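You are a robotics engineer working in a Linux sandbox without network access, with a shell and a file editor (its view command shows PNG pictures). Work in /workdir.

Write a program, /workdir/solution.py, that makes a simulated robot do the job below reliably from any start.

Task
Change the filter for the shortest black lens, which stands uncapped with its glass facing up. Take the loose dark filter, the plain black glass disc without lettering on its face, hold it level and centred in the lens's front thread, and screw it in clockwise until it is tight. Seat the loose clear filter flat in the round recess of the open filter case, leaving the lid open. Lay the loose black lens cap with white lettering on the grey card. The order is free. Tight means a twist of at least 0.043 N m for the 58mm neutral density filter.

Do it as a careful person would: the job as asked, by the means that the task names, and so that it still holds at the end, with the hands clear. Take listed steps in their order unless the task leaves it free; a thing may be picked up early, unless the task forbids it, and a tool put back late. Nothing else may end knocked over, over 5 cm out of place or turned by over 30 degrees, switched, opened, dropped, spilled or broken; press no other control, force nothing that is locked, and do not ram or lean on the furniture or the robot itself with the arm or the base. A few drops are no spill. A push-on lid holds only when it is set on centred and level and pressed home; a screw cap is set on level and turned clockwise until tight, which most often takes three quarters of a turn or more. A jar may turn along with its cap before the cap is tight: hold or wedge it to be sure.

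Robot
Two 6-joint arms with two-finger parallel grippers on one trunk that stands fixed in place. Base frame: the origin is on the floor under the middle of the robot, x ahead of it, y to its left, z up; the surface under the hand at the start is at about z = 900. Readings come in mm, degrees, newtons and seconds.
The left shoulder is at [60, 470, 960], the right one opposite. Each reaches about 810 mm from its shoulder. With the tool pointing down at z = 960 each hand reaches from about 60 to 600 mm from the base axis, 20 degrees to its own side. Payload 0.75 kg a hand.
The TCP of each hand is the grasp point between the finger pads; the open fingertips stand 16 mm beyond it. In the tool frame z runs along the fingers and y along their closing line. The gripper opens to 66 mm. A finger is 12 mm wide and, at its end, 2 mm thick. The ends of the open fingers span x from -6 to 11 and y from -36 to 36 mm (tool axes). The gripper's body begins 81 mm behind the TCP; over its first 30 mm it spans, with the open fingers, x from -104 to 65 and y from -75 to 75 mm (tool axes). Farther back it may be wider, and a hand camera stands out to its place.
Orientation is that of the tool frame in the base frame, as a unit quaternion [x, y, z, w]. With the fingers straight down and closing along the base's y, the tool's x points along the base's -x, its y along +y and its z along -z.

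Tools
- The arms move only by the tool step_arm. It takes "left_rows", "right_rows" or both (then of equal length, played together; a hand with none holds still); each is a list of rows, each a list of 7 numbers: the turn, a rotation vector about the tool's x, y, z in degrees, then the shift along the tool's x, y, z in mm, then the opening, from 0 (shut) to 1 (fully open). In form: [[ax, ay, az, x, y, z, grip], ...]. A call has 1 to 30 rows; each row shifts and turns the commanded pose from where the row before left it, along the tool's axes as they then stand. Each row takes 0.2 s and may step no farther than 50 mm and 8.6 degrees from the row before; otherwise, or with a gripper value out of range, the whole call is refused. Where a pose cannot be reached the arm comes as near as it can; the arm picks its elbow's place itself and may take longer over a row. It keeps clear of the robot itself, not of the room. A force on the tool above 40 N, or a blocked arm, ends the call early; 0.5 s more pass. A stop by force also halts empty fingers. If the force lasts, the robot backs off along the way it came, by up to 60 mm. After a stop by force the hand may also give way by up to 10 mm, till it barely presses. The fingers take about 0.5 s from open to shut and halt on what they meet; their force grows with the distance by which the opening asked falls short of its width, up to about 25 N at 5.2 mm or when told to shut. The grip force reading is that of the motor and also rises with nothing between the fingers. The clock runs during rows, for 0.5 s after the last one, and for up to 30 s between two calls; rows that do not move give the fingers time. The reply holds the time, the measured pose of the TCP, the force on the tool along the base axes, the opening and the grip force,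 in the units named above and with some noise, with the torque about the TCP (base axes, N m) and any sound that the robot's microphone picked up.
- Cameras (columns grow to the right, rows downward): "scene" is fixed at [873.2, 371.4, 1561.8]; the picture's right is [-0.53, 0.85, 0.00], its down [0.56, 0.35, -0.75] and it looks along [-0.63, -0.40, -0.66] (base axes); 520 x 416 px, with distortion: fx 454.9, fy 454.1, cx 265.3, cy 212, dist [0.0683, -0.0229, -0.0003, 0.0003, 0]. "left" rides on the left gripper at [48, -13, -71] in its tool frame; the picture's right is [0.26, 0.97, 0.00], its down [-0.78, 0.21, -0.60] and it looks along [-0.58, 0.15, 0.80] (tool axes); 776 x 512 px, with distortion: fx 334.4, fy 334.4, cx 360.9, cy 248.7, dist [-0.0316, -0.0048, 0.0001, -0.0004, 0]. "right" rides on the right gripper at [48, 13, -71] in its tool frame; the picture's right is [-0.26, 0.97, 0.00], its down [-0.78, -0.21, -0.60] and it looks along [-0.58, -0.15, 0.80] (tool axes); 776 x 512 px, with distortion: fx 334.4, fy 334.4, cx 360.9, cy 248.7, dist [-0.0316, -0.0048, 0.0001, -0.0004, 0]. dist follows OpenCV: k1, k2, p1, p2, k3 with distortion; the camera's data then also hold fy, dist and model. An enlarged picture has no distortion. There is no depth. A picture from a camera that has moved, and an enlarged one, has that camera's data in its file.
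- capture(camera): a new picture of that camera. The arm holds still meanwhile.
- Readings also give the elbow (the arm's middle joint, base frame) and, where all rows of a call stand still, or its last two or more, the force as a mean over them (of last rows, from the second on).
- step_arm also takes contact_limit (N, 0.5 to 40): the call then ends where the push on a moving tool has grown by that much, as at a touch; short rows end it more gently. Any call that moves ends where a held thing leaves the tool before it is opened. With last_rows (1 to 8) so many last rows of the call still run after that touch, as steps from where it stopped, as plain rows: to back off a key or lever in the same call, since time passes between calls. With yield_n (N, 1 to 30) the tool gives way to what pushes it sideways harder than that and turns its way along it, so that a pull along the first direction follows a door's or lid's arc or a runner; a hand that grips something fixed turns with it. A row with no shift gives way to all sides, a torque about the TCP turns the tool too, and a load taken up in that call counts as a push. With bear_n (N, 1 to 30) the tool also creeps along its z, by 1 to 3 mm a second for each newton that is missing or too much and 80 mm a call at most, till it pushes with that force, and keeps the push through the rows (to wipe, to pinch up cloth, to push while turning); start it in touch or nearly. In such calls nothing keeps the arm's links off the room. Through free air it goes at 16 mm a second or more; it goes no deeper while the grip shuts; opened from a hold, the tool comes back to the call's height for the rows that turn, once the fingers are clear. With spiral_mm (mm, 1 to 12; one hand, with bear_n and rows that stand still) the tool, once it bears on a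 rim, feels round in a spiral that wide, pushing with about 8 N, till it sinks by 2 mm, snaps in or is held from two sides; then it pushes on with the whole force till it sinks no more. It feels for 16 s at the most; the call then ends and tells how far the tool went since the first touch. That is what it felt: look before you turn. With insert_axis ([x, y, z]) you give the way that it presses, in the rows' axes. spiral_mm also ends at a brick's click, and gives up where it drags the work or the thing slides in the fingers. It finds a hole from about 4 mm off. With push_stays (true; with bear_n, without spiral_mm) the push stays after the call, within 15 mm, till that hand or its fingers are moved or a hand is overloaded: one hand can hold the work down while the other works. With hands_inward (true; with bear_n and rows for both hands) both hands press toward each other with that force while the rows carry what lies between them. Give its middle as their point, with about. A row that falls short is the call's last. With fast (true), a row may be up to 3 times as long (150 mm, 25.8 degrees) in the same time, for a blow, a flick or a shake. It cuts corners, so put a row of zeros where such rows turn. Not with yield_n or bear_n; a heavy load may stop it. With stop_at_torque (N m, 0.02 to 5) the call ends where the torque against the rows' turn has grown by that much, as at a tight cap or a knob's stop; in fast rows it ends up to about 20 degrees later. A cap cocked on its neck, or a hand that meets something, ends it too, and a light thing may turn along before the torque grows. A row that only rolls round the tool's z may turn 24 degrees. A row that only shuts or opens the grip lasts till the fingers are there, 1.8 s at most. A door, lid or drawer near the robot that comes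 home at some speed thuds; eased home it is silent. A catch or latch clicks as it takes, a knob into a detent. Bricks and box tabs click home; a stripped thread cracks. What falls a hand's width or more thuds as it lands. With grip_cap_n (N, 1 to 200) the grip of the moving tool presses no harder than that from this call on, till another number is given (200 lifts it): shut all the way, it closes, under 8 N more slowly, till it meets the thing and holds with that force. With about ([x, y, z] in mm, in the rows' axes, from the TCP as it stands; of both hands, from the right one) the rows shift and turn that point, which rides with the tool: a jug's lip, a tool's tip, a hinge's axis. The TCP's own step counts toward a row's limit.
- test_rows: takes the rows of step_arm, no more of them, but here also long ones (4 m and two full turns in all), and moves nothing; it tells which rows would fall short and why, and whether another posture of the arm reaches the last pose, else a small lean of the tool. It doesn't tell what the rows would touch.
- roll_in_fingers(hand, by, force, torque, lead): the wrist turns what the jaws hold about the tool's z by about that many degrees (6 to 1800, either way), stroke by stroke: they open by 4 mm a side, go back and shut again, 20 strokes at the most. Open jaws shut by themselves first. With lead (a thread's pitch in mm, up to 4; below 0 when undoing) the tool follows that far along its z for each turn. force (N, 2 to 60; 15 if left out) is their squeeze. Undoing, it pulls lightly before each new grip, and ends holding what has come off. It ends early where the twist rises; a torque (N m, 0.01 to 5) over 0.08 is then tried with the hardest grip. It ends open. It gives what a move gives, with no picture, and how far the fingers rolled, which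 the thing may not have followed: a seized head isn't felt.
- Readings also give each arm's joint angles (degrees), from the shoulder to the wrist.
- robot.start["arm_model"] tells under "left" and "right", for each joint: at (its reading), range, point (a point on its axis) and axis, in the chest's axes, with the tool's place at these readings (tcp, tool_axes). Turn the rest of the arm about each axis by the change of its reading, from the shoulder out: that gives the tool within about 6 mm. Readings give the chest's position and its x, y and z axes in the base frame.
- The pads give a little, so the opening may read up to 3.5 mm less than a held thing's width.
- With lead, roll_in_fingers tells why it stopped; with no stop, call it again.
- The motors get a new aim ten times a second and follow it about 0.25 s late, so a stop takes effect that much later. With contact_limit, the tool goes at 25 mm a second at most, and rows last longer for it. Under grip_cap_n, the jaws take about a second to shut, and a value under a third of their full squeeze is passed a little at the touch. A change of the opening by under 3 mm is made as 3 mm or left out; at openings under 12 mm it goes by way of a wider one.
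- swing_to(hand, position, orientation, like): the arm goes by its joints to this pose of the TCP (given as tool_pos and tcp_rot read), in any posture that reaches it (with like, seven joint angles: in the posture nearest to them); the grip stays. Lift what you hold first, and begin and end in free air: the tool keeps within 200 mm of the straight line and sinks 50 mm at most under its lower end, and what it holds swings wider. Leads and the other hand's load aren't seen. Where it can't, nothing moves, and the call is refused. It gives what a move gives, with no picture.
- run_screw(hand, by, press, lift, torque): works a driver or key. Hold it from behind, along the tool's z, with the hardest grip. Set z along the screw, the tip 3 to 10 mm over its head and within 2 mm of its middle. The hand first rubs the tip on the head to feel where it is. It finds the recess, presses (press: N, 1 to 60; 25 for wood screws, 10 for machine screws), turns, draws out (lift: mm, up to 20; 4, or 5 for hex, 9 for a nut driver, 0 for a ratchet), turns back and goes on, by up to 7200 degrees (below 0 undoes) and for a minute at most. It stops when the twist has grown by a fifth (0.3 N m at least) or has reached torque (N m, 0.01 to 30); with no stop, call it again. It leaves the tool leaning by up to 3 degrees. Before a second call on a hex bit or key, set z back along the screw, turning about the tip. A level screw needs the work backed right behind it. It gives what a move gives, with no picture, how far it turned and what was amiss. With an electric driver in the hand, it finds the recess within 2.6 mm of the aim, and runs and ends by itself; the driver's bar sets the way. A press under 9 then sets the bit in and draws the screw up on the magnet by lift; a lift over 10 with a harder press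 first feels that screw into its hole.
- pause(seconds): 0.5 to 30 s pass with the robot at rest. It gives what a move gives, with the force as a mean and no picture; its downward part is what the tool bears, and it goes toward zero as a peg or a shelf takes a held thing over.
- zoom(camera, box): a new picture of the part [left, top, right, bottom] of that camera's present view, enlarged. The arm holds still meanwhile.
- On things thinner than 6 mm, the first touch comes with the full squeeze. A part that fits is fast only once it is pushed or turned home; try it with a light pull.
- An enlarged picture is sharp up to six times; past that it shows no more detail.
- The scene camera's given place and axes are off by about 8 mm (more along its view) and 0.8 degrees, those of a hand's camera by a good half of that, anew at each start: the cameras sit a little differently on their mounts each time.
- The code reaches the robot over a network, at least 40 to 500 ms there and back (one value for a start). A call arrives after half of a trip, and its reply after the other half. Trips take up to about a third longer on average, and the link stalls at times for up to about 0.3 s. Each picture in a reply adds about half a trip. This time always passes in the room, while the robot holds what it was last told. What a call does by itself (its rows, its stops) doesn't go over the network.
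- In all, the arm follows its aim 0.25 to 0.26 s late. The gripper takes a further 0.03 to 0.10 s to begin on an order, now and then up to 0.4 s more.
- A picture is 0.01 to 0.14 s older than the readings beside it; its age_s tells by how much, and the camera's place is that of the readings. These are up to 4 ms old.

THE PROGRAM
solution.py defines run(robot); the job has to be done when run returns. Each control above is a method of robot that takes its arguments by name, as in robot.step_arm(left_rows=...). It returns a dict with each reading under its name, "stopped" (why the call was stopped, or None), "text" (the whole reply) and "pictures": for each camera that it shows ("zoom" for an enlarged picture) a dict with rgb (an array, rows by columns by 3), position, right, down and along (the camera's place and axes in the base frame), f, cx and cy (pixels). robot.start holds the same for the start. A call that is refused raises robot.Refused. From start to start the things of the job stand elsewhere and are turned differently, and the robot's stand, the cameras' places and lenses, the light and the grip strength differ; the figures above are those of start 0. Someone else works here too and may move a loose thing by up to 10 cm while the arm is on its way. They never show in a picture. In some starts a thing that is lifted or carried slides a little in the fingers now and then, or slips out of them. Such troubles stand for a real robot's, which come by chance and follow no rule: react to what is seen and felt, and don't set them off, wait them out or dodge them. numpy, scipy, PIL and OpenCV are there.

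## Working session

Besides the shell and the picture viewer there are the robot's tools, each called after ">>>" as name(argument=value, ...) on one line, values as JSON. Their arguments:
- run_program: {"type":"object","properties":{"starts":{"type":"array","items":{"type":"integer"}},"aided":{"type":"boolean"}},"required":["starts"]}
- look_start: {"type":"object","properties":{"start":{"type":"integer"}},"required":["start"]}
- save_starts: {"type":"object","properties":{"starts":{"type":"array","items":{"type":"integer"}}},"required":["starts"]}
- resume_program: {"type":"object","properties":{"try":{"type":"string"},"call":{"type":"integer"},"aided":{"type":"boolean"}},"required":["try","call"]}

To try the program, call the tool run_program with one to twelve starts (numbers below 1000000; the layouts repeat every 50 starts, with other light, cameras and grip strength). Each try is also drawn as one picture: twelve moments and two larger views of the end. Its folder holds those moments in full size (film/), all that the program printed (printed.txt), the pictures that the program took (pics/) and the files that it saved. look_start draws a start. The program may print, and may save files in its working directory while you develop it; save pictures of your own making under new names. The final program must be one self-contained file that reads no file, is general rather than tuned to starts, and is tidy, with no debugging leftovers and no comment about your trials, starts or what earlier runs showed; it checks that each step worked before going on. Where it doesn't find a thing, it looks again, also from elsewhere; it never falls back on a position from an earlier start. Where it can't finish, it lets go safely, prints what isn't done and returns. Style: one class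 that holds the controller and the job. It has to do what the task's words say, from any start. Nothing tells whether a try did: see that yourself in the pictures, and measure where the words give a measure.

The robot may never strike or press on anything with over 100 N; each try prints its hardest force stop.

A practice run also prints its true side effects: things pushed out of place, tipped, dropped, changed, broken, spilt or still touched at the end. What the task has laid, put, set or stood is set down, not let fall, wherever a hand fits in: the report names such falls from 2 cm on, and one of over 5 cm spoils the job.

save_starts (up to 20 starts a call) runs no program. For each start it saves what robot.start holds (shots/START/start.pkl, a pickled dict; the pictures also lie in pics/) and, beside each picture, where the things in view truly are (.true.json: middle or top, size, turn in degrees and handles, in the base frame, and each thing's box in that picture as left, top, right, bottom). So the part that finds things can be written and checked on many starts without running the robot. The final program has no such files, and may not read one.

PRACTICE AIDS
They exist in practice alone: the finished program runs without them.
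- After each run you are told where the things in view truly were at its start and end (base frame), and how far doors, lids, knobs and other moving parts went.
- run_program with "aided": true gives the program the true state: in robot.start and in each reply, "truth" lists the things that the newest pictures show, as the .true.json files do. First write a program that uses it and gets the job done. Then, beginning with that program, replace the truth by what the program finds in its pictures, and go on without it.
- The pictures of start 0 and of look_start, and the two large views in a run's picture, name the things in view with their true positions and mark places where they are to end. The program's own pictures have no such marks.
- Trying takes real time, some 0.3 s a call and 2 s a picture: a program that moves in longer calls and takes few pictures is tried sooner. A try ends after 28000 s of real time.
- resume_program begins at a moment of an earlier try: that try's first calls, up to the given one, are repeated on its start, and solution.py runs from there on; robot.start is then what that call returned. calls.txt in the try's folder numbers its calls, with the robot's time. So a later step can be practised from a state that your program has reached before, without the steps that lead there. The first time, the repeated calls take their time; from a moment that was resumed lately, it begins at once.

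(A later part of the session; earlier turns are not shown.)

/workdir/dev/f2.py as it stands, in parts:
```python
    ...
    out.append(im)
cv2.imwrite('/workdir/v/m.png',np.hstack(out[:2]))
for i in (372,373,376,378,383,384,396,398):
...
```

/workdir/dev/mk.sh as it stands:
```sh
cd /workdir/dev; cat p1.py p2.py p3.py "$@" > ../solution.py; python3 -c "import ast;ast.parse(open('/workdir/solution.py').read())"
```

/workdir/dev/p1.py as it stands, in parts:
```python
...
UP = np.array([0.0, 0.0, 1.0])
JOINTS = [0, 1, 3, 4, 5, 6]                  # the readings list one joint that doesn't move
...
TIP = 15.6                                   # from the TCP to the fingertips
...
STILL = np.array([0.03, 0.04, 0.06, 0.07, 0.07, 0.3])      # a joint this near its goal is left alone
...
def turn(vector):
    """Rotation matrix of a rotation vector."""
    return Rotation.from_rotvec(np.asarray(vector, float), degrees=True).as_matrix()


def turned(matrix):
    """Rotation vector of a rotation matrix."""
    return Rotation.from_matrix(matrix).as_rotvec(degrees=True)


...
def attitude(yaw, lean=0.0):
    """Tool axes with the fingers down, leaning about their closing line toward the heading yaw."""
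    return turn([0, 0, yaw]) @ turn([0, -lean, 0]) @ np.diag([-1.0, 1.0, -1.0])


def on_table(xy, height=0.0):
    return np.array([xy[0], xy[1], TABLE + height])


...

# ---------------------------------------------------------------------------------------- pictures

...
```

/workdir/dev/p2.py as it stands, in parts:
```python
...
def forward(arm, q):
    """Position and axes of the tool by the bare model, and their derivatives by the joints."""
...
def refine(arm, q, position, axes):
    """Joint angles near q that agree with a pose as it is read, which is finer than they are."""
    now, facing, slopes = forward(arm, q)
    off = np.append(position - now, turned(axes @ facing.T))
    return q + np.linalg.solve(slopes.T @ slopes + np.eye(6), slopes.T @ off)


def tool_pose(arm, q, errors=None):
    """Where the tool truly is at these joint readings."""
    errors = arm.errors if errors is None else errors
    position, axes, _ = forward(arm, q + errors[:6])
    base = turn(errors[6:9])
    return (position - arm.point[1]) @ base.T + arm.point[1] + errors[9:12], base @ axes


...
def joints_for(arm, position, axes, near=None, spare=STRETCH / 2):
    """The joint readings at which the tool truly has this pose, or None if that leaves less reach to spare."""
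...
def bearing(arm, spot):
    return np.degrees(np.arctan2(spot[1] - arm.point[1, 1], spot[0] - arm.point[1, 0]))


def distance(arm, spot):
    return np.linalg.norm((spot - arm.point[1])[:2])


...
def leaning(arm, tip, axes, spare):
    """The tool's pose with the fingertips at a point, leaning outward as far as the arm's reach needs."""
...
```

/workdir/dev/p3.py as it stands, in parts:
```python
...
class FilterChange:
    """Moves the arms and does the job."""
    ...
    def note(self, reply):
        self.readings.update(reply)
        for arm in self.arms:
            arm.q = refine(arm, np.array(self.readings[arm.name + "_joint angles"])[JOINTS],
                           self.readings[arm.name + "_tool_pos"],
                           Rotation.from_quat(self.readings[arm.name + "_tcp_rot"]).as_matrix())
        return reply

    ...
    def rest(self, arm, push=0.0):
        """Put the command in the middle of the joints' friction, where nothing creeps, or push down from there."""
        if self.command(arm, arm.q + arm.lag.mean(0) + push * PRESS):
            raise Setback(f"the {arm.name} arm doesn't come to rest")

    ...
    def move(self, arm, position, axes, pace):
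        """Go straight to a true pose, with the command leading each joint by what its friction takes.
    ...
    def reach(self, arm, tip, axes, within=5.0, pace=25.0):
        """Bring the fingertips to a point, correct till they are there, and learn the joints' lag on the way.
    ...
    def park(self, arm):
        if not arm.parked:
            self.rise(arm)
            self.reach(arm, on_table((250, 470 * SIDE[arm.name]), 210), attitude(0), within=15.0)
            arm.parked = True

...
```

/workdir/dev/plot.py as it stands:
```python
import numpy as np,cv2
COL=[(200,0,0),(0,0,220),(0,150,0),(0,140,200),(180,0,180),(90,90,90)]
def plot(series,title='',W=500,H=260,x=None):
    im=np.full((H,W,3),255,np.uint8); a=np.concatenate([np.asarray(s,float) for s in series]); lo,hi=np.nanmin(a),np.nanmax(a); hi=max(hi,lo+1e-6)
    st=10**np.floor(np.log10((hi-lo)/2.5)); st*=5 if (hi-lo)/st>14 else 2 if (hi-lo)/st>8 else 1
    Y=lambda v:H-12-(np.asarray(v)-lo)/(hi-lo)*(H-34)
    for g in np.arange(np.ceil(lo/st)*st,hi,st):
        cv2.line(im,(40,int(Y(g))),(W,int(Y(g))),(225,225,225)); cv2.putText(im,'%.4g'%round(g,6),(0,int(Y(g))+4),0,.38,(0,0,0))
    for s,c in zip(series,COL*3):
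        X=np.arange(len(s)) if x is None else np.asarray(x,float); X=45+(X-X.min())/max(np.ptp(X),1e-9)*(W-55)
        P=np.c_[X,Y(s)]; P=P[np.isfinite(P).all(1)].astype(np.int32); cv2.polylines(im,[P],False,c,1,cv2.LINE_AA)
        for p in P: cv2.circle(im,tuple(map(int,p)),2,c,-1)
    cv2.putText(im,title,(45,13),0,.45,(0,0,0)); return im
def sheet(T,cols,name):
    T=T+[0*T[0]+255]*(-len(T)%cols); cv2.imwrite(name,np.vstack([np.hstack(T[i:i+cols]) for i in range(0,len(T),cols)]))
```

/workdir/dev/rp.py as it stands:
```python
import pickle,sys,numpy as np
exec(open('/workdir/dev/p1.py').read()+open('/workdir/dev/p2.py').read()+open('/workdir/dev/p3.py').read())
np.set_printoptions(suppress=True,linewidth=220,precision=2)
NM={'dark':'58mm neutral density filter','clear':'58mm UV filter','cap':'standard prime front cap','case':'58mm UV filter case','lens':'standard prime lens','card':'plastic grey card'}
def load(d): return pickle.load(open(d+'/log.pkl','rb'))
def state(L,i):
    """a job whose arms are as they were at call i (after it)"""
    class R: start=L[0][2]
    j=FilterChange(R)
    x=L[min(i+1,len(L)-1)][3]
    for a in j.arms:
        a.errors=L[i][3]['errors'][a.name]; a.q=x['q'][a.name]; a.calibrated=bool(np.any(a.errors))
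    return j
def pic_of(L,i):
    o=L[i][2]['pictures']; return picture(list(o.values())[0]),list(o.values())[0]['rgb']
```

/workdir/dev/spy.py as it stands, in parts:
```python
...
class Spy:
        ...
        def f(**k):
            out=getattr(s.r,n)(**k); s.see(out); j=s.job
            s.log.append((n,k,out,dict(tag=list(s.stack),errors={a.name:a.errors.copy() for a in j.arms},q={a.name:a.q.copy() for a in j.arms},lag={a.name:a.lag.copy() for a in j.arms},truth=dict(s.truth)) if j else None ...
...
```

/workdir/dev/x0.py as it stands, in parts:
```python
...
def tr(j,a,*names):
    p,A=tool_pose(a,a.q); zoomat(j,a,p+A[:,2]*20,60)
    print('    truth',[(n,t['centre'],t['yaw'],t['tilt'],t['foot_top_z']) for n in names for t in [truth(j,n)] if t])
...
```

```bash
cd /workdir; cat > dev/tr.sh <<'E'
# tr.sh run start from to : compact trace
awk -v a=$3 -v b=$4 '$1>=a && $1<=b' /workdir/runs/$1_start$2/trace.txt | grep -v "^ *[0-9]* t *[0-9]* *\(look\|grasp\)" | sed 's/  */ /g; s/\[ /[/g; s/\. \]/]/g' | cut -c1-${5:-190}
E
sh dev/tr.sh 023 0 75 175; echo; sh dev/tr.sh 023 0 225 400; echo; sh dev/tr.sh 023 2 75 200
```

```text
 77 t 124 locate right card [3] -> [525.9 -57.4 900] 
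 80 t 129 locate right cap [3] -> [282.1 -158.4 900] 
 83 t 132 locate right cap [3] -> [282. -158.3 900] 
 88 t 139 measure right cap [282. -158.3 900] [1] -> !! a thing isn't where it was expected 
 88 t 139 pick right cap 16 [8] -> !! a thing isn't where it was expected 
 88 t 139 lay_cap [14] -> !! a thing isn't where it was expected 
 93 t 147 locate right card [3] -> [525.7 -57.1 900] 
 96 t 152 locate right cap [3] -> [294.6 -219.6 900] 
 99 t 155 locate right cap [3] -> [295.6 -219.3 900] 
104 t 162 measure right cap [295.6 -219.3 900] [1] -> fit [294.32 -220.28 899.92] up [-2.34 -1.54] sh 0.74 cap[296, -229]/-170/0/900
111 t 171 shut right [1] -> tip [298.4 -217.2 906] tilt [11. 11.7] q5 -0 gap 58.8 Fz 0.0 Mz -0.02
114 t 173 measure right cap [295.7 -219.3 927.3] [1] -> fit [296.72 -219.29 927.08] up [-3.75 -2.44] sh 0.67 cap[298, -228]/-170/0/927
114 t 173 check_hold right [1] -> !! the cap has shifted in the fingers foot [5.96 0.15 4.78]
114 t 173 pick right cap 16 [18] -> !! the cap has shifted in the fingers 
114 t 173 lay_cap [24] -> !! the cap has shifted in the fingers 
116 t 177 bare_spot cap (namespace(name='right', at=array([59.68, 10.15, 59.6 , [0] -> [290. 0. 900.] 
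120 t 185 carry right [290. 0. 912.] [2] -> tip [294. 2.4 915.5] tilt [10.2 11.9] q5 19 gap 58.8 Fz -1.4 Mz -0.03
122 t 187 carry right [290. 0. 905.] [2] -> tip [292.4 4.5 909.7] tilt [10.4 11.9] q5 19 gap 58.8 Fz -1.5 Mz 0.02
123 t 189 touch_down right 7 [1] -> tip [293. 4.9 904.3] tilt [10.6 12] q5 19 gap 58.8 Fz 11.1 Mz -0.04
125 t 192 release right [2] -> tip [292.9 5.2 904.4] tilt [10.6 12.1] q5 19 gap 66.0 Fz -0.4 Mz 0.01
127 t 196 set_down right [290. 0. 900.] [11] -> 
130 t 200 locate right card [3] -> [525.3 -57.1 900] 
135 t 215 locate left cap [5] -> [287.3 -3. 900] 
140 t 231 locate right cap [5] -> [290.4 1.8 900] 
145 t 238 measure right cap [290.4 1.8 900] [1] -> fit [289.5 1.86 898.36] up [-2.23 -1.59] sh 0.70 cap[297, -7]/-168/0/900
148 t 244 shut right [1] -> tip [292. 5.2 903.6] tilt [10.4 11.9] q5 19 gap 58.8 Fz 0.2 Mz -0.05
151 t 246 measure right cap [289.7 1.9 922.7] [1] -> fit [289.55 2.53 922.92] up [-2.71 -2.21] sh 0.62 cap[296, -6]/-168/0/925
151 t 246 check_hold right [1] -> foot [5.02 0.24 3.84]
151 t 246 pick right cap 16 [16] -> 
157 t 258 carry right [525.3 -57.1 914] [2] -> tip [529.7 -54.7 921] tilt [12.1 10.8] q5 -0 gap 58.8 Fz 5.2 Mz -0.04
159 t 261 carry right [525.3 -57.1 907] [2] -> tip [529.4 -55.6 910.5] tilt [12.1 10.2] q5 0 gap 58.8 Fz 1.4 Mz -0.07
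160 t 263 touch_down right 7 [1] -> tip [529.7 -55.9 905.5] tilt [12.3 10.3] q5 0 gap 58.8 Fz 0.0 Mz 0.06
162 t 265 release right [2] -> tip [530.1 -56.8 905.4] tilt [12.3 10.1] q5 0 gap 66.0 Fz 2.6 Mz -0.03
164 t 269 set_down right [525.3 -57.1 902] [13] -> 
167 t 273 locate right card [3] -> [525.7 -56.7 900] 
170 t 276 locate right cap [3] -> [527.7 -57.3 900] 
170 t 276 lay_cap [43] -> 

225 t 359 locate right lens [5] -> [376.8 -108.6 900] 
231 t 370 measure right lens [376.8 -108.6 900] [1] -> fit [376.74 -108.23 899.5 ] up [-0.01 -0.05] sh 0.92 lens[380, -120]/-90/0/908
237 t 382 locate right dark [6] -> [449.6 -207. 900] 
240 t 384 locate right dark [3] -> [449.8 -207.2 900] 
245 t 393 measure right dark [449.8 -207.2 900] [1] -> fit [449.65 -207.31 899.79] up [0.27 -0.48] sh 1.00 dark[450, -220]/-90/0/900
254 t 403 shut right [1] -> tip [449.9 -207.2 904.4] tilt [0. -0.] q5 -60 gap 58.7 Fz 0.5 Mz -0.01
257 t 406 measure right dark [449.7 -207.2 924] [1] -> fit [449.93 -207.27 924.72] up [-0.36 -0.69] sh 0.90 dark[451, -220]/-90/0/925
257 t 406 check_hold right [1] -> foot [0.19 0.02 3.89]
257 t 406 pick right dark 0 [20] -> 
263 t 419 carry right [376.7 -108.2 976.9] [2] -> tip [377.1 -108.5 980.5] tilt [0.3 0.2] q5 -165 gap 58.7 Fz -6.9 Mz 0.02
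275 t 430 carry right [376.7 -108.2 965.5] [11] -> tip [376.1 -108.9 969.3] tilt [-0.1 -0.1] q5 -165 gap 58.7 Fz -5.6 Mz 0.04
276 t 430 touch_down right 3.5 [1] -> tip [377.1 -108. 966.4] tilt [0.2 0.2] q5 -165 gap 58.7 Fz 9.2 Mz 0.01
278 t 433 release right [2] -> tip [377.6 -107.6 966.8] tilt [0.3 0.3] q5 -165 gap 66.0 Fz -2.4 Mz 0.01 lens[380, -120]/-90/0/908 dark[380, -120]/30/0/963
278 t 433 mount_dark [58] -> 
285 t 439 measure right lens [376.8 -108.6 900] [1] -> fit [376.82 -108.04 901.1 ] up [2.54 0.94] sh 0.62 dark[380, -120]/30/0/963 lens[380, -120]/-90/0/908
293 t 449 shut right [1] -> !! the fingers didn't close on the disc tip [377. -108.2 967.5] tilt [0.1 -0.1] q5 -165 gap 56.4 Fz -0.5 Mz 0.03
293 t 449 screw_in_dark [73] -> !! the fingers didn't close on the disc 
295 t 452 release right [2] -> tip [376.4 -109.1 967.8] tilt [-0.1 -0.3] q5 -165 gap 66.0 Fz -5.6 Mz 0.0
301 t 463 locate right lens [4] -> [380. -105.8 900] 
307 t 474 measure right lens [380. -105.8 900] [1] -> !! a thing isn't where it was expected dark[379, -120]/30/0/963 lens[379, -121]/-90/0/908
307 t 474 screw_in_dark [10] -> !! a thing isn't where it was expected 
313 t 486 locate right lens [4] -> [380.1 -105.6 900] 
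319 t 498 measure right lens [380.1 -105.6 900] [1] -> !! a thing isn't where it was expected dark[379, -120]/30/0/963 lens[379, -121]/-90/0/908
319 t 498 screw_in_dark [10] -> !! a thing isn't where it was expected 
325 t 509 locate right lens [4] -> [379.8 -105.7 900] 
331 t 521 measure right lens [379.8 -105.7 900] [1] -> !! a thing isn't where it was expected dark[379, -120]/30/0/963 lens[379, -121]/-90/0/908
331 t 521 screw_in_dark [10] -> !! a thing isn't where it was expected 

 76 t 117 survey right [38] -> [-0. 0.7 -1.2 -3.9 0.4 2.8 -0.4 -0.3 -0. 0. -0. -1.9 -5.1 2.5 3.7 -0.4 -0.6 -0.1]
 81 t 130 locate left card [5] -> [605.3 123.6 900] 
 87 t 144 locate right cap [6] -> [430.2 -245.8 900] 
 87 t 144 bare_spot cap (namespace(name='right', at=array([59.83, 12.35, 63.24, (namespace(name='left', at=array([59.7 , 10.78, 65.53, - [0] -> [290. 0. 900.] 
 90 t 146 locate right cap [3] -> [429.9 -245.6 900] 
 95 t 153 measure right cap [429.9 -245.6 900] [1] -> fit [430.28 -245.95 899.99] up [-0.81 0.23] sh 0.69 cap[422, -235]/11/0/900
104 t 163 shut right [1] -> tip [434.5 -243.9 903.4] tilt [-0. 0.1] q5 -3 gap 58.9 Fz 0.6 Mz 0.0
107 t 165 measure right cap [430.8 -246.1 925.9] [1] -> fit [431.22 -246.19 926.04] up [-2.97 -0.99] sh 0.66 cap[423, -235]/11/0/926
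107 t 165 check_hold right [1] -> foot [4.34 0.06 3.26]
107 t 165 pick right cap 0 [20] -> 
113 t 178 carry right [290. 0. 912.] [2] -> tip [290.9 5.1 915.7] tilt [-0.1 -0.1] q5 -3 gap 58.9 Fz -6.0 Mz -0.01
115 t 180 carry right [290. 0. 905.] [2] -> tip [291.8 4.6 906.9] tilt [0.1 0] q5 -3 gap 58.9 Fz 1.1 Mz 0.03
116 t 182 touch_down right 7 [1] -> tip [292.3 5.2 902.6] tilt [0.2 0.1] q5 -3 gap 58.9 Fz 9.4 Mz 0.02
118 t 185 release right [2] -> tip [292.3 5.2 904.5] tilt [0.1 0] q5 -3 gap 66.1 Fz -5.2 Mz -0.02
120 t 188 set_down right [290. 0. 900.] [13] -> 
132 t 214 locate left cap [12] -> !! the cap is no longer where it was 
132 t 214 pick left cap 24 [12] -> !! the cap is no longer where it was 
132 t 214 lay_cap [56] -> !! the cap is no longer where it was 
135 t 220 locate left card [3] -> [605.2 123.6 900] 
172 t 297 lay_cap [40] -> !! the cap isn't to be found 
177 t 307 locate left card [5] -> [605.3 124. 900] 
```

```bash
cd /workdir && ls -l --time-style=full-iso runs/023_start*/film.png runs/023_start*/pics/000_left.png runs/021_start*/film.png runs/021_start*/pics/000_left.png | awk '{print $7,$9}'; sh dev/tr.sh 023 5 200 300 | head -12; sh dev/tr.sh 023 2 370 600; cat > dev/pk.py <<'E'
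import pickle,sys,cv2,numpy as np
# pk.py cols scale run:start:call ...
cols,sc=int(sys.argv[1]),float(sys.argv[2]); T=[]; C={}
for a in sys.argv[3:]:
    r,s,i=a.split(':'); d='/workdir/runs/%s_start%s/log.pkl'%(r,s)
    L=C.setdefault(d,None) or pickle.load(open(d,'rb')); C[d]=L
    im=list(L[int(i)][2]['pictures'].values())[0]['rgb'][...,::-1]
    im=(255*(im/255.)**0.7).astype(np.uint8); im=cv2.resize(im,(int(776*sc),int(512*sc)),interpolation=cv2.INTER_AREA); cv2.putText(im,a,(4,14),0,.5,(0,0,255),1); T.append(im)
T+=[0*T[0]]*(-len(T)%cols); cv2.imwrite('/workdir/v/m.png',np.vstack([np.hstack(T[i:i+cols]) for i in range(0,len(T),cols)]))
E
```

```text
00:00:00.000000000 runs/021_start0/film.png
00:00:00.000000000 runs/021_start0/pics/000_left.png
00:00:00.000000000 runs/021_start5/film.png
00:00:00.000000000 runs/021_start5/pics/000_left.png
00:00:00.000000000 runs/023_start0/film.png
00:00:00.000000000 runs/023_start0/pics/000_left.png
00:00:00.000000000 runs/023_start2/film.png
00:00:00.000000000 runs/023_start2/pics/000_left.png
00:00:00.000000000 runs/023_start5/film.png
00:00:00.000000000 runs/023_start5/pics/000_left.png
201 t 387 carry left [529.8 256.2 907.8] [3] -> tip [532.5 255.1 909.7] tilt [-0.1 0.1] q5 -1 gap 59.2 Fz -2.6 Mz 0.0
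204 t 391 carry left [529.8 256.2 904.6] [3] -> tip [533. 254.9 906.7] tilt [0. 0.1] q5 -1 gap 59.2 Fz -2.0 Mz 0.02
206 t 394 release left [2] -> tip [532.9 254.9 906.8] tilt [0. 0.1] q5 -1 gap 65.9 Fz 1.2 Mz -0.01
209 t 398 measure left case [529.8 256.2 899.8] [1] -> fit [530.12 255.94 900.4 ] up [-0.07 -0.09] sh 0.86 clear[539, 259]/139/0/903 case[539, 259]/117/0/900
209 t 398 measure left shape [530.1 255.9 903.4] [0] -> fit [530.14 255.96 903.4 ] up [-0. -0.] sh 0.89 clear[539, 259]/139/0/903 case[539, 259]/117/0/900
209 t 398 seat_clear [39] -> 
217 t 419 locate right lens [6] -> [376.2 -19.3 900] 
224 t 434 measure right lens [376.2 -19.3 900] [1] -> fit [376.14 -19.52 900.06] up [-0. -0.2] sh 0.92 lens[380, -20]/-90/0/908
230 t 448 locate right dark [6] -> [445.9 -119.6 900] 
233 t 451 locate right dark [3] -> [446.2 -119.6 900] 
238 t 461 measure right dark [446.2 -119.6 900] [1] -> fit [446.21 -119.25 899.57] up [0.46 -0.46] sh 1.00 dark[450, -120]/-90/0/900
246 t 474 shut right [1] -> tip [447. -118.2 902.4] tilt [0.2 0.4] q5 -47 gap 58.6 Fz 3.3 Mz -0.02
377 t 628 carry right [441.4 -82.2 966.6] [12] -> tip [440.7 -82.5 970] tilt [0. -0.] q5 -165 gap 58.5 Fz 0.2 Mz 0.0
378 t 629 touch_down right 3.5 [1] -> tip [441. -82.1 967.5] tilt [0.2 0.1] q5 -165 gap 58.5 Fz 5.9 Mz 0.05
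380 t 631 release right [2] -> tip [440.9 -82. 967.8] tilt [0.2 0.1] q5 -165 gap 66.1 Fz -1.3 Mz 0.04 lens[430, -70]/-90/0/908 dark[430, -70]/25/0/963
380 t 631 mount_dark [72] -> 
391 t 641 measure right lens [441.7 -81.7 900] [1] -> !! a thing isn't where it was expected dark[430, -70]/25/0/963 lens[430, -70]/-90/0/908
391 t 641 screw_in_dark [83] -> !! a thing isn't where it was expected 
397 t 652 locate right lens [4] -> [445.9 -78.1 900] 
403 t 664 measure right lens [445.9 -78.1 900] [1] -> !! a thing isn't where it was expected dark[430, -70]/25/0/963 lens[430, -70]/-90/0/908
403 t 664 screw_in_dark [10] -> !! a thing isn't where it was expected 
409 t 675 locate right lens [4] -> [445.4 -78.9 900] 
423 t 694 measure right lens [445.4 -78.9 900] [1] -> !! a thing isn't where it was expected dark[430, -70]/25/0/963 lens[430, -70]/-90/0/908
423 t 694 screw_in_dark [18] -> !! a thing isn't where it was expected 
432 t 709 locate right lens [7] -> [442.1 -78.8 900] 
437 t 718 measure right lens [442.1 -78.8 900] [1] -> fit [441.41 -82.29 901.82] up [3.52 0.61] sh 0.62 dark[430, -70]/25/0/963 lens[430, -70]/-90/0/908
442 t 725 shut right [1] -> tip [441.6 -82.8 968.3] tilt [-0. 0.] q5 -165 gap 57.0 Fz 7.0 Mz 0.0
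444 t 733 roll right 330 11.5 [1] -> (np.float64(329.46186838758354), False) tip [441.2 -83.7 967.4] tilt [-0.2 -0.3] q5 164 gap 57.0 Fz 12.0 Mz 0.06 lens[430, -71]/-91/0/908 dark[429, -71]/
446 t 736 release right [2] -> tip [441. -84. 969.1] tilt [-0.2 -0.2] q5 164 gap 66.1 Fz 4.9 Mz -0.01 lens[430, -72]/-91/0/908 dark[430, -72]/56/0/962
460 t 760 measure right lens [441.4 -82.3 901.8] [1] -> fit [440.95 -84.13 901.72] up [2.52 0.36] sh 0.62 dark[430, -72]/56/0/962 lens[430, -72]/-91/0/908
484 t 782 shut right [1] -> tip [441.2 -84.1 969] tilt [0.1 0.1] q5 -165 gap 58.5 Fz -3.3 Mz 0.03
486 t 790 roll right 330 11.5 [1] -> (np.float64(329.74251316640834), False) tip [440.6 -84.5 966.2] tilt [-0.2 -0.3] q5 165 gap 58.5 Fz 10.7 Mz 0.07 lens[429, -73]/-92/0/908 dark[429, -73]/
488 t 792 release right [2] -> tip [440.6 -84.7 968.9] tilt [-0.1 -0.2] q5 165 gap 66.1 Fz -7.6 Mz -0.02 lens[429, -72]/-92/0/908 dark[429, -72]/86/0/962
499 t 814 measure right lens [440.9 -84.1 901.7] [1] -> fit [440.44 -84.63 901.15] up [2.12 0.26] sh 0.64 dark[429, -72]/86/0/962 lens[429, -72]/-92/0/908
508 t 824 shut right [1] -> tip [440.7 -84.5 967.3] tilt [0.2 0] q5 -165 gap 58.9 Fz 8.4 Mz -0.01
510 t 829 roll right 330 11.5 [1] -> (np.float64(99.9063114478897), True) tip [439.9 -85.4 966.7] tilt [0.1 -0.3] q5 -65 gap 58.9 Fz 0.2 Mz -0.11 lens[429, -74]/-129/0/908 dark[428, -74]/-14
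512 t 831 release right [2] -> tip [438.8 -86.3 968] tilt [-0.1 -0.5] q5 -65 gap 66.1 Fz -1.6 Mz 0.03 lens[428, -75]/-129/0/908 dark[428, -75]/-13/0/962
519 t 842 measure right lens [440.4 -84.6 901.1] [1] -> fit [438.97 -87.06 900.97] up [2.15 0.41] sh 0.71 dark[428, -75]/-13/0/962 lens[428, -75]/-129/0/908
519 t 842 screw_in_dark [94] -> 
```

```bash
cd /workdir && sh dev/tr.sh 023 5 246 260 | head -5; python3 dev/pk.py 3 0.66 023:0:231 023:0:264 023:0:285 023:2:391 023:2:460 023:2:519 023:5:249 023:2:124 023:0:114
```

```text
246 t 474 shut right [1] -> tip [447. -118.2 902.4] tilt [0.2 0.4] q5 -47 gap 58.6 Fz 3.3 Mz -0.02
249 t 477 measure right dark [446.7 -119.6 926.1] [1] -> fit [447.43 -119.24 926.15] up [-0.09 -0.46] sh 0.95 dark[451, -120]/-90/0/926
249 t 477 check_hold right [1] -> foot [0.66 -0.01 2.79]
249 t 477 pick right dark 0 [19] -> 
255 t 494 carry right [376.1 -19.5 977.5] [2] -> tip [375.2 -20.8 981.1] tilt [0.2 0.3] q5 -165 gap 58.6 Fz -3.1 Mz 0.03Traceback (most recent call last):
  File "/workdir/dev/pk.py", line 7, in <module>
    im=list(L[int(i)][2]['pictures'].values())[0]['rgb'][...,::-1]
       ~~~~~~~~~~~~~~~~~~~~~~~~~~~~~~~~~~~~~~~^^^
IndexError: list index out of range
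```

View /workdir/v/m.png

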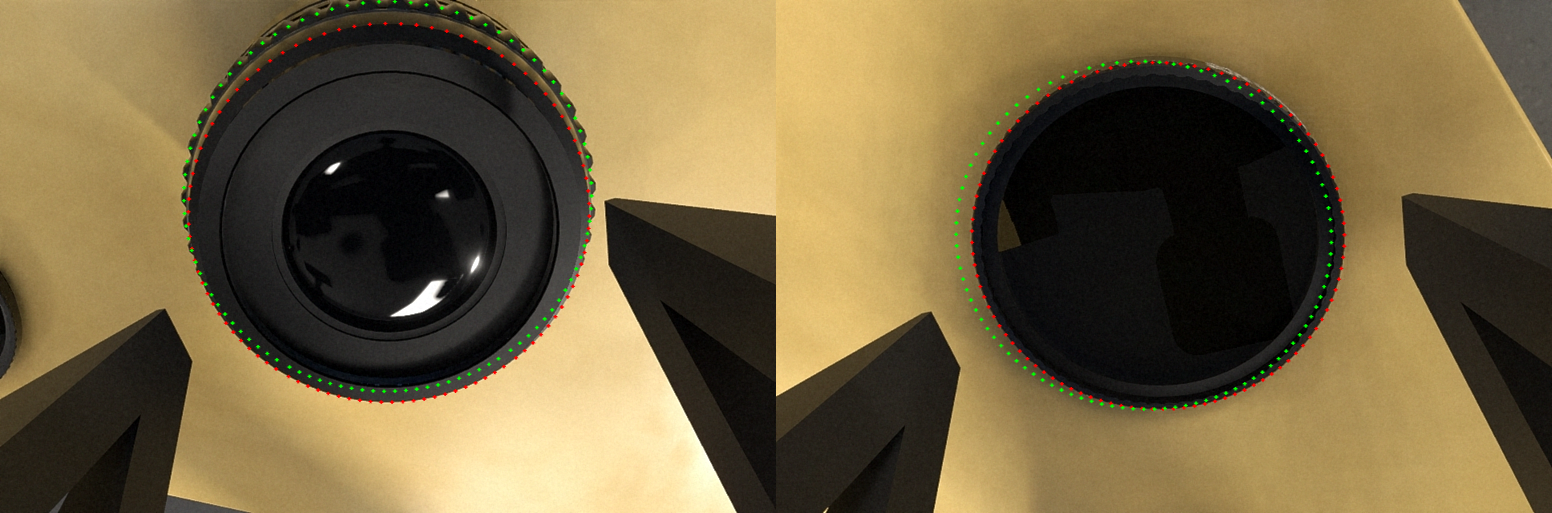

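```bash
cd /workdir && sed -i 's/^    im=list(L\[int(i)\]/    i=int(i)\n    while not L[i][2].get("pictures"): i-=1\n    im=list(L[int(i)]/' dev/pk.py && sh dev/tr.sh 023 5 256 285 | head -7 && python3 dev/pk.py 3 0.66 023:0:231 023:0:264 023:0:285 023:2:391 023:2:460 023:2:519 023:5:256 023:2:126 023:0:114
```

```text
261 t 501 carry right [376.1 -19.5 966.1] [5] -> tip [376.1 -20.2 969.5] tilt [0.3 0] q5 -165 gap 58.6 Fz -7.2 Mz -0.05
262 t 503 touch_down right 3.5 [1] -> tip [376.5 -20.5 969.8] tilt [0.3 -0] q5 -165 gap 58.6 Fz 3.9 Mz 0.06
264 t 506 release right [2] -> tip [376.6 -20.3 971] tilt [0.4 0.1] q5 -165 gap 65.9 Fz -9.3 Mz -0.01 lens[380, -20]/-90/0/908 dark[380, -20]/41/0/963
264 t 506 mount_dark [53] -> 
273 t 517 measure right lens [376.2 -19.3 900] [1] -> !! a thing isn't where it was expected dark[380, -20]/41/0/963 lens[380, -20]/-90/0/908
273 t 517 screw_in_dark [62] -> !! a thing isn't where it was expected 
279 t 531 locate right lens [4] -> [379.4 -15.8 900] 
```

View /workdir/v/m.png

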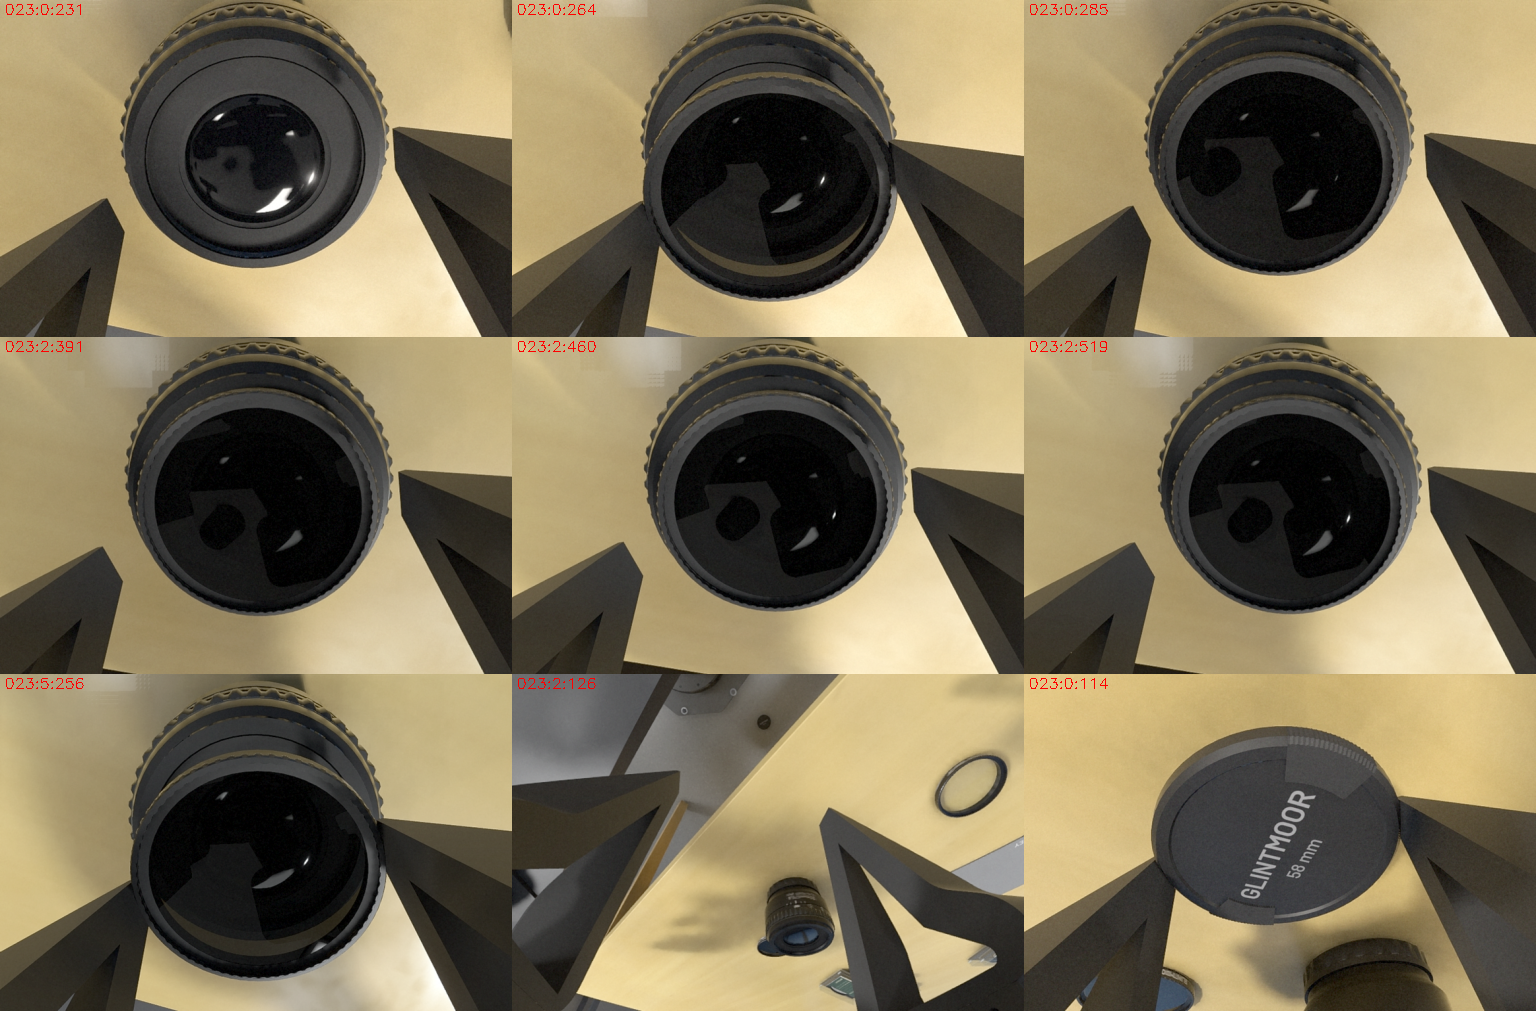

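```bash
cd /workdir && cat > dev/g1.py <<'E'
exec(open('/workdir/dev/rp.py').read())
import plot
def ik(arm,q,p,A):
    for _ in range(30):
        now,T,s=forward(arm,q); st=np.linalg.lstsq(s,np.append(p-now,turned(A@T.T)),rcond=None)[0]; q=q+st/max(1,np.abs(st).max()/10)
        if np.abs(st).max()<1e-4: break
    return q
def moves(d):
    L=load(d); j=state(L,1); out=[]
    for arm in j.arms:
        h=arm.name; cmd=None; q=None
        for i,(n,k,o,x) in enumerate(L):
            if h+'_tool_pos' not in o: continue
            q0=q; q=refine(arm,np.array(o[h+'_joint angles'])[JOINTS],o[h+'_tool_pos'],Rotation.from_quat(o[h+'_tcp_rot']).as_matrix())
            if n=='swing_to' and k['hand']==h:
                cmd=(np.array(k['position']),Rotation.from_quat(k['orientation']).as_matrix()); way=None; kind='S'
            elif n=='step_arm' and h+'_rows' in k and cmd is not None:
                P=[cmd]
                for r in k[h+'_rows']: P.append((P[-1][0]+P[-1][1]@r[3:6],P[-1][1]@turn(r[:3])))
                cmd=P[-1]; kind='R'
                if len(P)<5 or np.any(k[h+'_rows'][-1][:6]) or not np.any(np.array(k[h+'_rows'])[:,:6]): kind=None
                else: way=ik(arm,q,*P[-1])-ik(arm,q,*P[-3 if len(P)<7 else -4])
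            else: continue
            if o['stopped']: cmd=None; continue
            if kind is None: continue
            aim=ik(arm,q,*cmd); now,T,s=forward(arm,q)
            tau=np.radians(0)+ (s[:3].T@np.array(o[h+'_wrist_force'])*np.degrees(1)/1000+s[3:].T@np.array(o[h+'_moment']))
            lever=[np.cross(s[3:,jn],UP)@v for jn,v in ((1,now-arm.point[1]),)]
            out.append(dict(d=d,h=h,i=i,kind=kind,aim=aim,q=q,dq=q-q0,way=way,tau=tau,tag=x['tag'],z=now[2],s=s,T=T,gap=o[h+'_finger_gap']))
    return out
if __name__=='__main__':
    D=sum([moves(d) for d in sys.argv[1:]],[]); pickle.dump(D,open('/workdir/dev/moves.pkl','wb')); print(len(D))
E
cd dev; cp ../plot.py . 2>/dev/null; python3 g1.py ../runs/023_start0 ../runs/023_start5 ../runs/023_start2; cat > g2.py <<'E'
exec(open('/workdir/dev/rp.py').read())
D=pickle.load(open('/workdir/dev/moves.pkl','rb'))
def feats(q):
    a=np.radians(q[1]); b=np.radians(q[1]+q[2]); c=np.radians(q[1]+q[2]+q[4])
    return np.array([1,np.sin(a),np.cos(a),np.cos(b),np.sin(b),np.cos(c),np.sin(c)])
for key in sorted({(m['d'],m['h']) for m in D}):
    M=[m for m in D if (m['d'],m['h'])==key]
    print(key[0][-7:],key[1],len(M))
    for jn in range(6):
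        y=np.array([m['aim'][jn]-m['q'][jn] for m in M]); t=np.array([m['tau'][jn] for m in M]); F=np.array([feats(m['q']) for m in M])
        # tau = k*(y - F a)
        X=np.column_stack([y,F]); f=least_squares(lambda x:np.append(X@x-t,0.05*x[1:]),np.zeros(8),loss='cauchy',f_scale=0.2); k=f.x[0]
        print('  j',jn,'k %.2f'%k,'sag',-f.x[1:]/k,'res %.3f'%np.median(np.abs(f.fun[:-7])))
E
python3 g2.py
```

```text
819
_start0 left 63
  j 0 k -1.23 sag [ 1.24  0.07  0.23  0.28 -5.56 -3.94  1.26] res 0.187
  j 1 k 1.66 sag [-1.42 -1.04  1.07 -1.14  0.6   1.41 -0.73] res 0.861
  j 2 k -7.21 sag [ 0.08 -0.1  -0.25 -0.44 -0.09 -0.1  -1.96] res 1.783
  j 3 k -0.01 sag [  56.19   -8.03  -16.98    9.59 -112.53  -72.49    0.19] res 0.119
  j 4 k 0.06 sag [-55.18 -40.27 118.79 -70.37 -13.2   25.93 -35.84] res 1.737
  j 5 k -0.10 sag [-1.45 -0.21  1.47 -0.1   0.07 -0.22 -0.77] res 0.022
_start0 right 174
  j 0 k -1.71 sag [-0.64 -0.22  0.25  0.14  0.2  -0.28  0.21] res 0.224
  j 1 k 1.14 sag [-0.66 -0.84  0.46  0.09 -1.21  0.09 -0.63] res 0.851
  j 2 k -8.45 sag [-1.01  0.16  1.07  0.3  -0.24  0.1   0.54] res 1.369
  j 3 k -0.06 sag [-15.63  -1.52  -3.19   2.2   -1.92 -21.52   4.3 ] res 0.100
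  j 4 k 0.02 sag [ 127.14  -28.65 -184.48  -18.02   48.35  -11.22  -12.19] res 1.212
  j 5 k -0.07 sag [ 0.07 -0.18 -1.24  0.18 -1.76 -2.91  0.34] res 0.021
_start2 left 117
  j 0 k -0.98 sag [ 0.19  0.03  0.94 -0.05 -0.94  0.11  0.44] res 0.152
  j 1 k 0.72 sag [-0.21 -1.66  6.55  1.   -7.31  0.78  5.64] res 0.464
  j 2 k -7.71 sag [-0.03 -0.07  0.06 -0.25 -0.34  0.01  0.14] res 1.248
  j 3 k -0.00 sag [ 179.94  -58.45  -88.49    8.   -216.56 -130.52  101.23] res 0.077
  j 4 k -1.09 sag [ 1.62  1.38  2.09  2.26 -5.45 -1.7   2.86] res 1.574
  j 5 k -0.08 sag [-1.24  0.19 -0.75  0.33  3.46  1.53 -1.33] res 0.024
_start2 right 246
  j 0 k -0.73 sag [-0.66  0.1  -0.17 -0.19 -0.18 -1.05 -1.55] res 0.257
  j 1 k 0.65 sag [-1.13  0.58 -7.04  0.1   6.96  0.76 -1.2 ] res 1.428
  j 2 k -6.08 sag [-0.06 -0.28  0.54 -0.69 -0.58  0.2   0.39] res 2.411
  j 3 k -0.36 sag [-2.05 -0.61 -1.3  -0.26  1.79 -1.71 -0.38] res 0.101
  j 4 k -2.07 sag [-0.39  0.6   1.56  0.84 -0.8   0.39 -2.84] res 2.482
  j 5 k -0.07 sag [-3.77  0.01  0.45  0.05  2.54 -0.89 -0.58] res 0.021
_start5 left 100
  j 0 k -1.33 sag [ 0.73 -0.08 -0.5  -0.07 -0.66 -0.38 -0.09] res 0.181
  j 1 k 1.24 sag [-0.99 -0.23 -4.71  0.4   6.17  2.29  0.37] res 1.657
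  j 2 k -6.52 sag [-0.03  0.21 -0.17  0.08 -0.16 -0.01 -0.28] res 2.108
  j 3 k -0.25 sag [ 4.43 -0.25 -0.56  0.11 -2.22  1.5  -1.23] res 0.079
  j 4 k 1.51 sag [-0.41 -0.44  4.12  0.41  0.92  4.21  5.95] res 1.912
  j 5 k -0.07 sag [ 2.93  0.16  0.6  -0.15 -4.64 -1.1   0.55] res 0.016
_start5 right 119
  j 0 k -0.97 sag [-0.31 -0.17  0.31  0.05  1.19  1.09  0.43] res 0.155
  j 1 k 1.13 sag [-0.12 -0.49  2.54  0.11 -3.69 -0.03  0.79] res 1.580
  j 2 k -5.30 sag [-0.47 -0.21  1.25  0.03 -0.65  0.35 -2.09] res 2.181
  j 3 k -0.14 sag [-0.44 -1.09 -2.14 -0.11  4.62  1.69 -0.01] res 0.072
  j 4 k 0.28 sag [-7.48 -3.68  6.49 -2.05 11.95  9.01 13.79] res 1.849
  j 5 k -0.01 sag [-4.1  -1.9  -6.26 -1.82 29.55 18.52 -5.28] res 0.021
```

```bash
cd /workdir/dev; cat > g2.py <<'E'
exec(open('/workdir/dev/rp.py').read())
D=pickle.load(open('/workdir/dev/moves.pkl','rb'))
COL=[(200,0,0),(0,0,220),(0,150,0),(0,140,200),(180,0,180),(90,90,90)]
def scatter(sets,title,xr,yr,W=500,H=330):
    im=np.full((H,W,3),255,np.uint8)
    X=lambda v:(40+(np.asarray(v)-xr[0])/(xr[1]-xr[0])*(W-50)).astype(int); Y=lambda v:(H-15-(np.asarray(v)-yr[0])/(yr[1]-yr[0])*(H-35)).astype(int)
    for g in np.arange(np.ceil(yr[0]*2)/2,yr[1],0.5): cv2.line(im,(40,int(Y(g))),(W,int(Y(g))),(225,225,225)); cv2.putText(im,'%.1f'%g,(0,int(Y(g))+4),0,.38,(0,0,0))
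    for g in np.linspace(*xr,5): cv2.putText(im,'%.3g'%g,(int(X(g))-10,H-2),0,.38,(0,0,0))
    for (x,y,w,k),c in zip(sets,COL*3):
        for a,b,ww,kk in zip(X(x),Y(y),w,k): cv2.drawMarker(im,(int(a),int(b)),c,cv2.MARKER_TRIANGLE_UP if ww>0 else cv2.MARKER_TILTED_CROSS,7 if kk=='R' else 4)
    cv2.putText(im,title,(45,13),0,.45,(0,0,0)); return im
keys=sorted({(m['d'],m['h']) for m in D}); print(keys); T=[]
for jn,yr in enumerate(((-.7,.7),(-3.5,1),(-2,1),(-1,1),(-1.5,1.5),(-1,1))):
    sets=[]
    for key in keys:
        M=[m for m in D if (m['d'],m['h'])==key and not any(t in m['tag'] for t in ('touch_down','release'))]
        M=[m for m in M if (abs(m['way'][jn])>0.02 and np.sign(m['way'][jn])==np.sign(m['dq'][jn]) and abs(m['dq'][jn])>.3 if m['kind']=='R' else abs(m['dq'][jn])>.3)]
        sets.append(([np.hypot(*m['s'][:2,0])*57.3 for m in M],[m['aim'][jn]-m['q'][jn] for m in M],[m['dq'][jn] for m in M],[m['kind'] for m in M]))
    T.append(scatter(sets,'j%d lead vs radius'%jn,(150,700),yr))
cv2.imwrite('/workdir/v/m.png',np.vstack([np.hstack(T[:3]),np.hstack(T[3:])]))
E
python3 g2.py
```

```text
[('../runs/023_start0', 'left'), ('../runs/023_start0', 'right'), ('../runs/023_start2', 'left'), ('../runs/023_start2', 'right'), ('../runs/023_start5', 'left'), ('../runs/023_start5', 'right')]
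```

View /workdir/v/m.png

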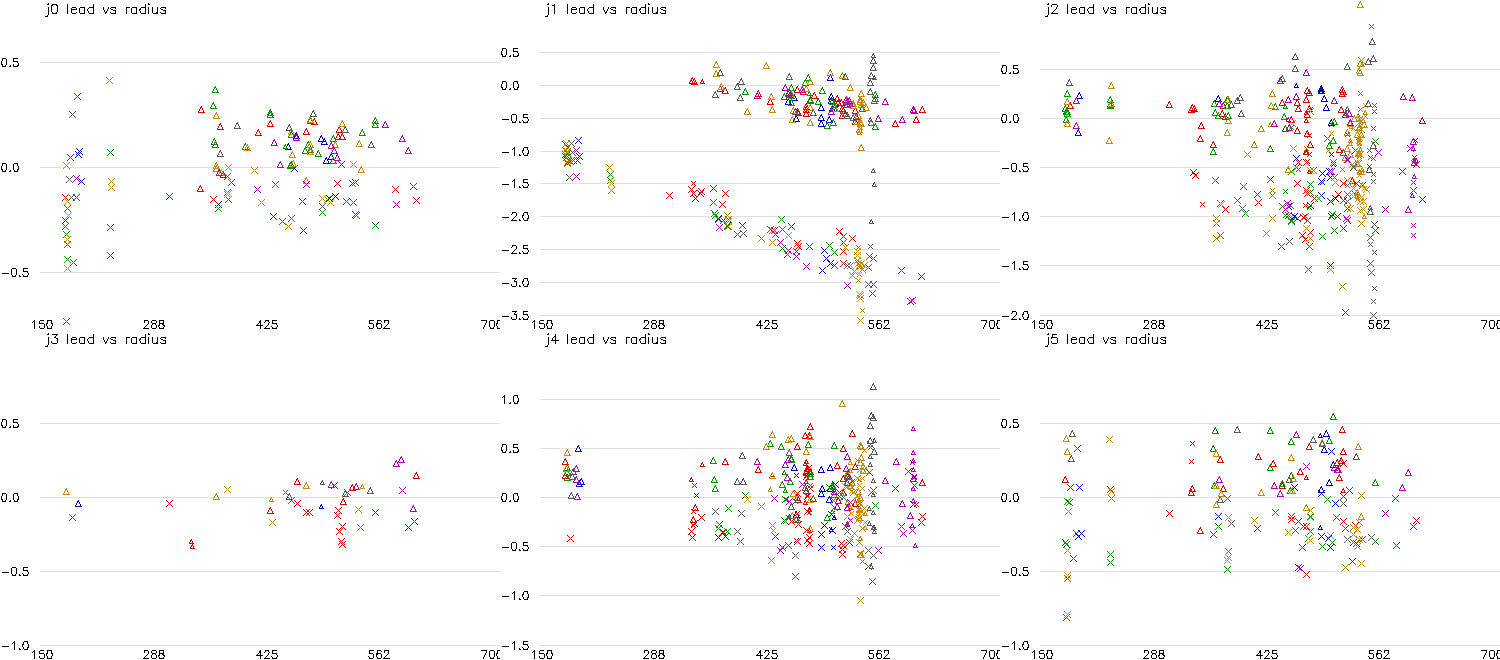

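```bash
cd /workdir && cat > dev/x1.py <<'E'

import pickle
np.set_printoptions(suppress=True,linewidth=200,precision=2)
def run(robot):
    j=FilterChange(robot); rng=np.random.default_rng(1); out=[]
    arm=j.arms[1]; j.park(j.arms[0])
    def lag(q):
        r=distance(arm,forward(arm,q)[0])
        return np.array([[-.13,-0.05-0.005*r,-1.0,-.15,-.3,-.3],[.13,1.0-0.0026*r,.1,.15,.3,.3]])
    def cmd(aim,var):
        p,A,_=forward(arm,aim); arm.aim=aim
        j.note(robot.swing_to(hand=arm.name,position=p.tolist(),orientation=Rotation.from_matrix(A).as_quat().tolist(),like=j.readings['right_joint angles'] if var=='S' else np.insert(aim,2,0.0).tolist()))
    for spot,vs in (((400,-250),'T'),((372,-40),'ST')):
        axes=attitude(bearing(arm,spot))
        j.reach(arm,on_table(spot,110),attitude(bearing(arm,spot),8)); 
        pos,axes=leaning(arm,on_table(spot,90),axes,9)
        j.move(arm,pos,axes,10); j.rest(arm)
        for var in vs:
            E=[];R=[]
            for k in range(14):
                t=pos+rng.uniform(-1,1,3)*[1,1,2]
                goal=joints_for(arm,t,axes); q0=arm.q.copy(); l=lag(goal)
                way=np.sign(goal-q0)*(np.abs(goal-q0)>STILL); lead=goal+l.mean(0)+way*np.ptp(l,axis=0)/2
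                cmd(lead,var); q1=arm.q.copy(); p,A=tool_pose(arm,arm.q); E.append(np.append(p+TIP*A[:,2]-t-TIP*axes[:,2],turned(A@axes.T)))
                if k%2: cmd(arm.q+l.mean(0),var); R.append(tool_pose(arm,arm.q)[0]-p)
                out.append((spot,var,q0,goal,lead,q1,arm.q.copy()))
            E=np.array(E)
            print(spot,var,arm.q[2].round(),'rms',np.sqrt((E**2).mean(0)),'mean',E.mean(0)[:3],'rest',np.sqrt((np.array(R)**2).mean(0)))
    pickle.dump(out,open('x1.pkl','wb'))
E
sh dev/mk.sh x1.py
```

```text
(no output)
```

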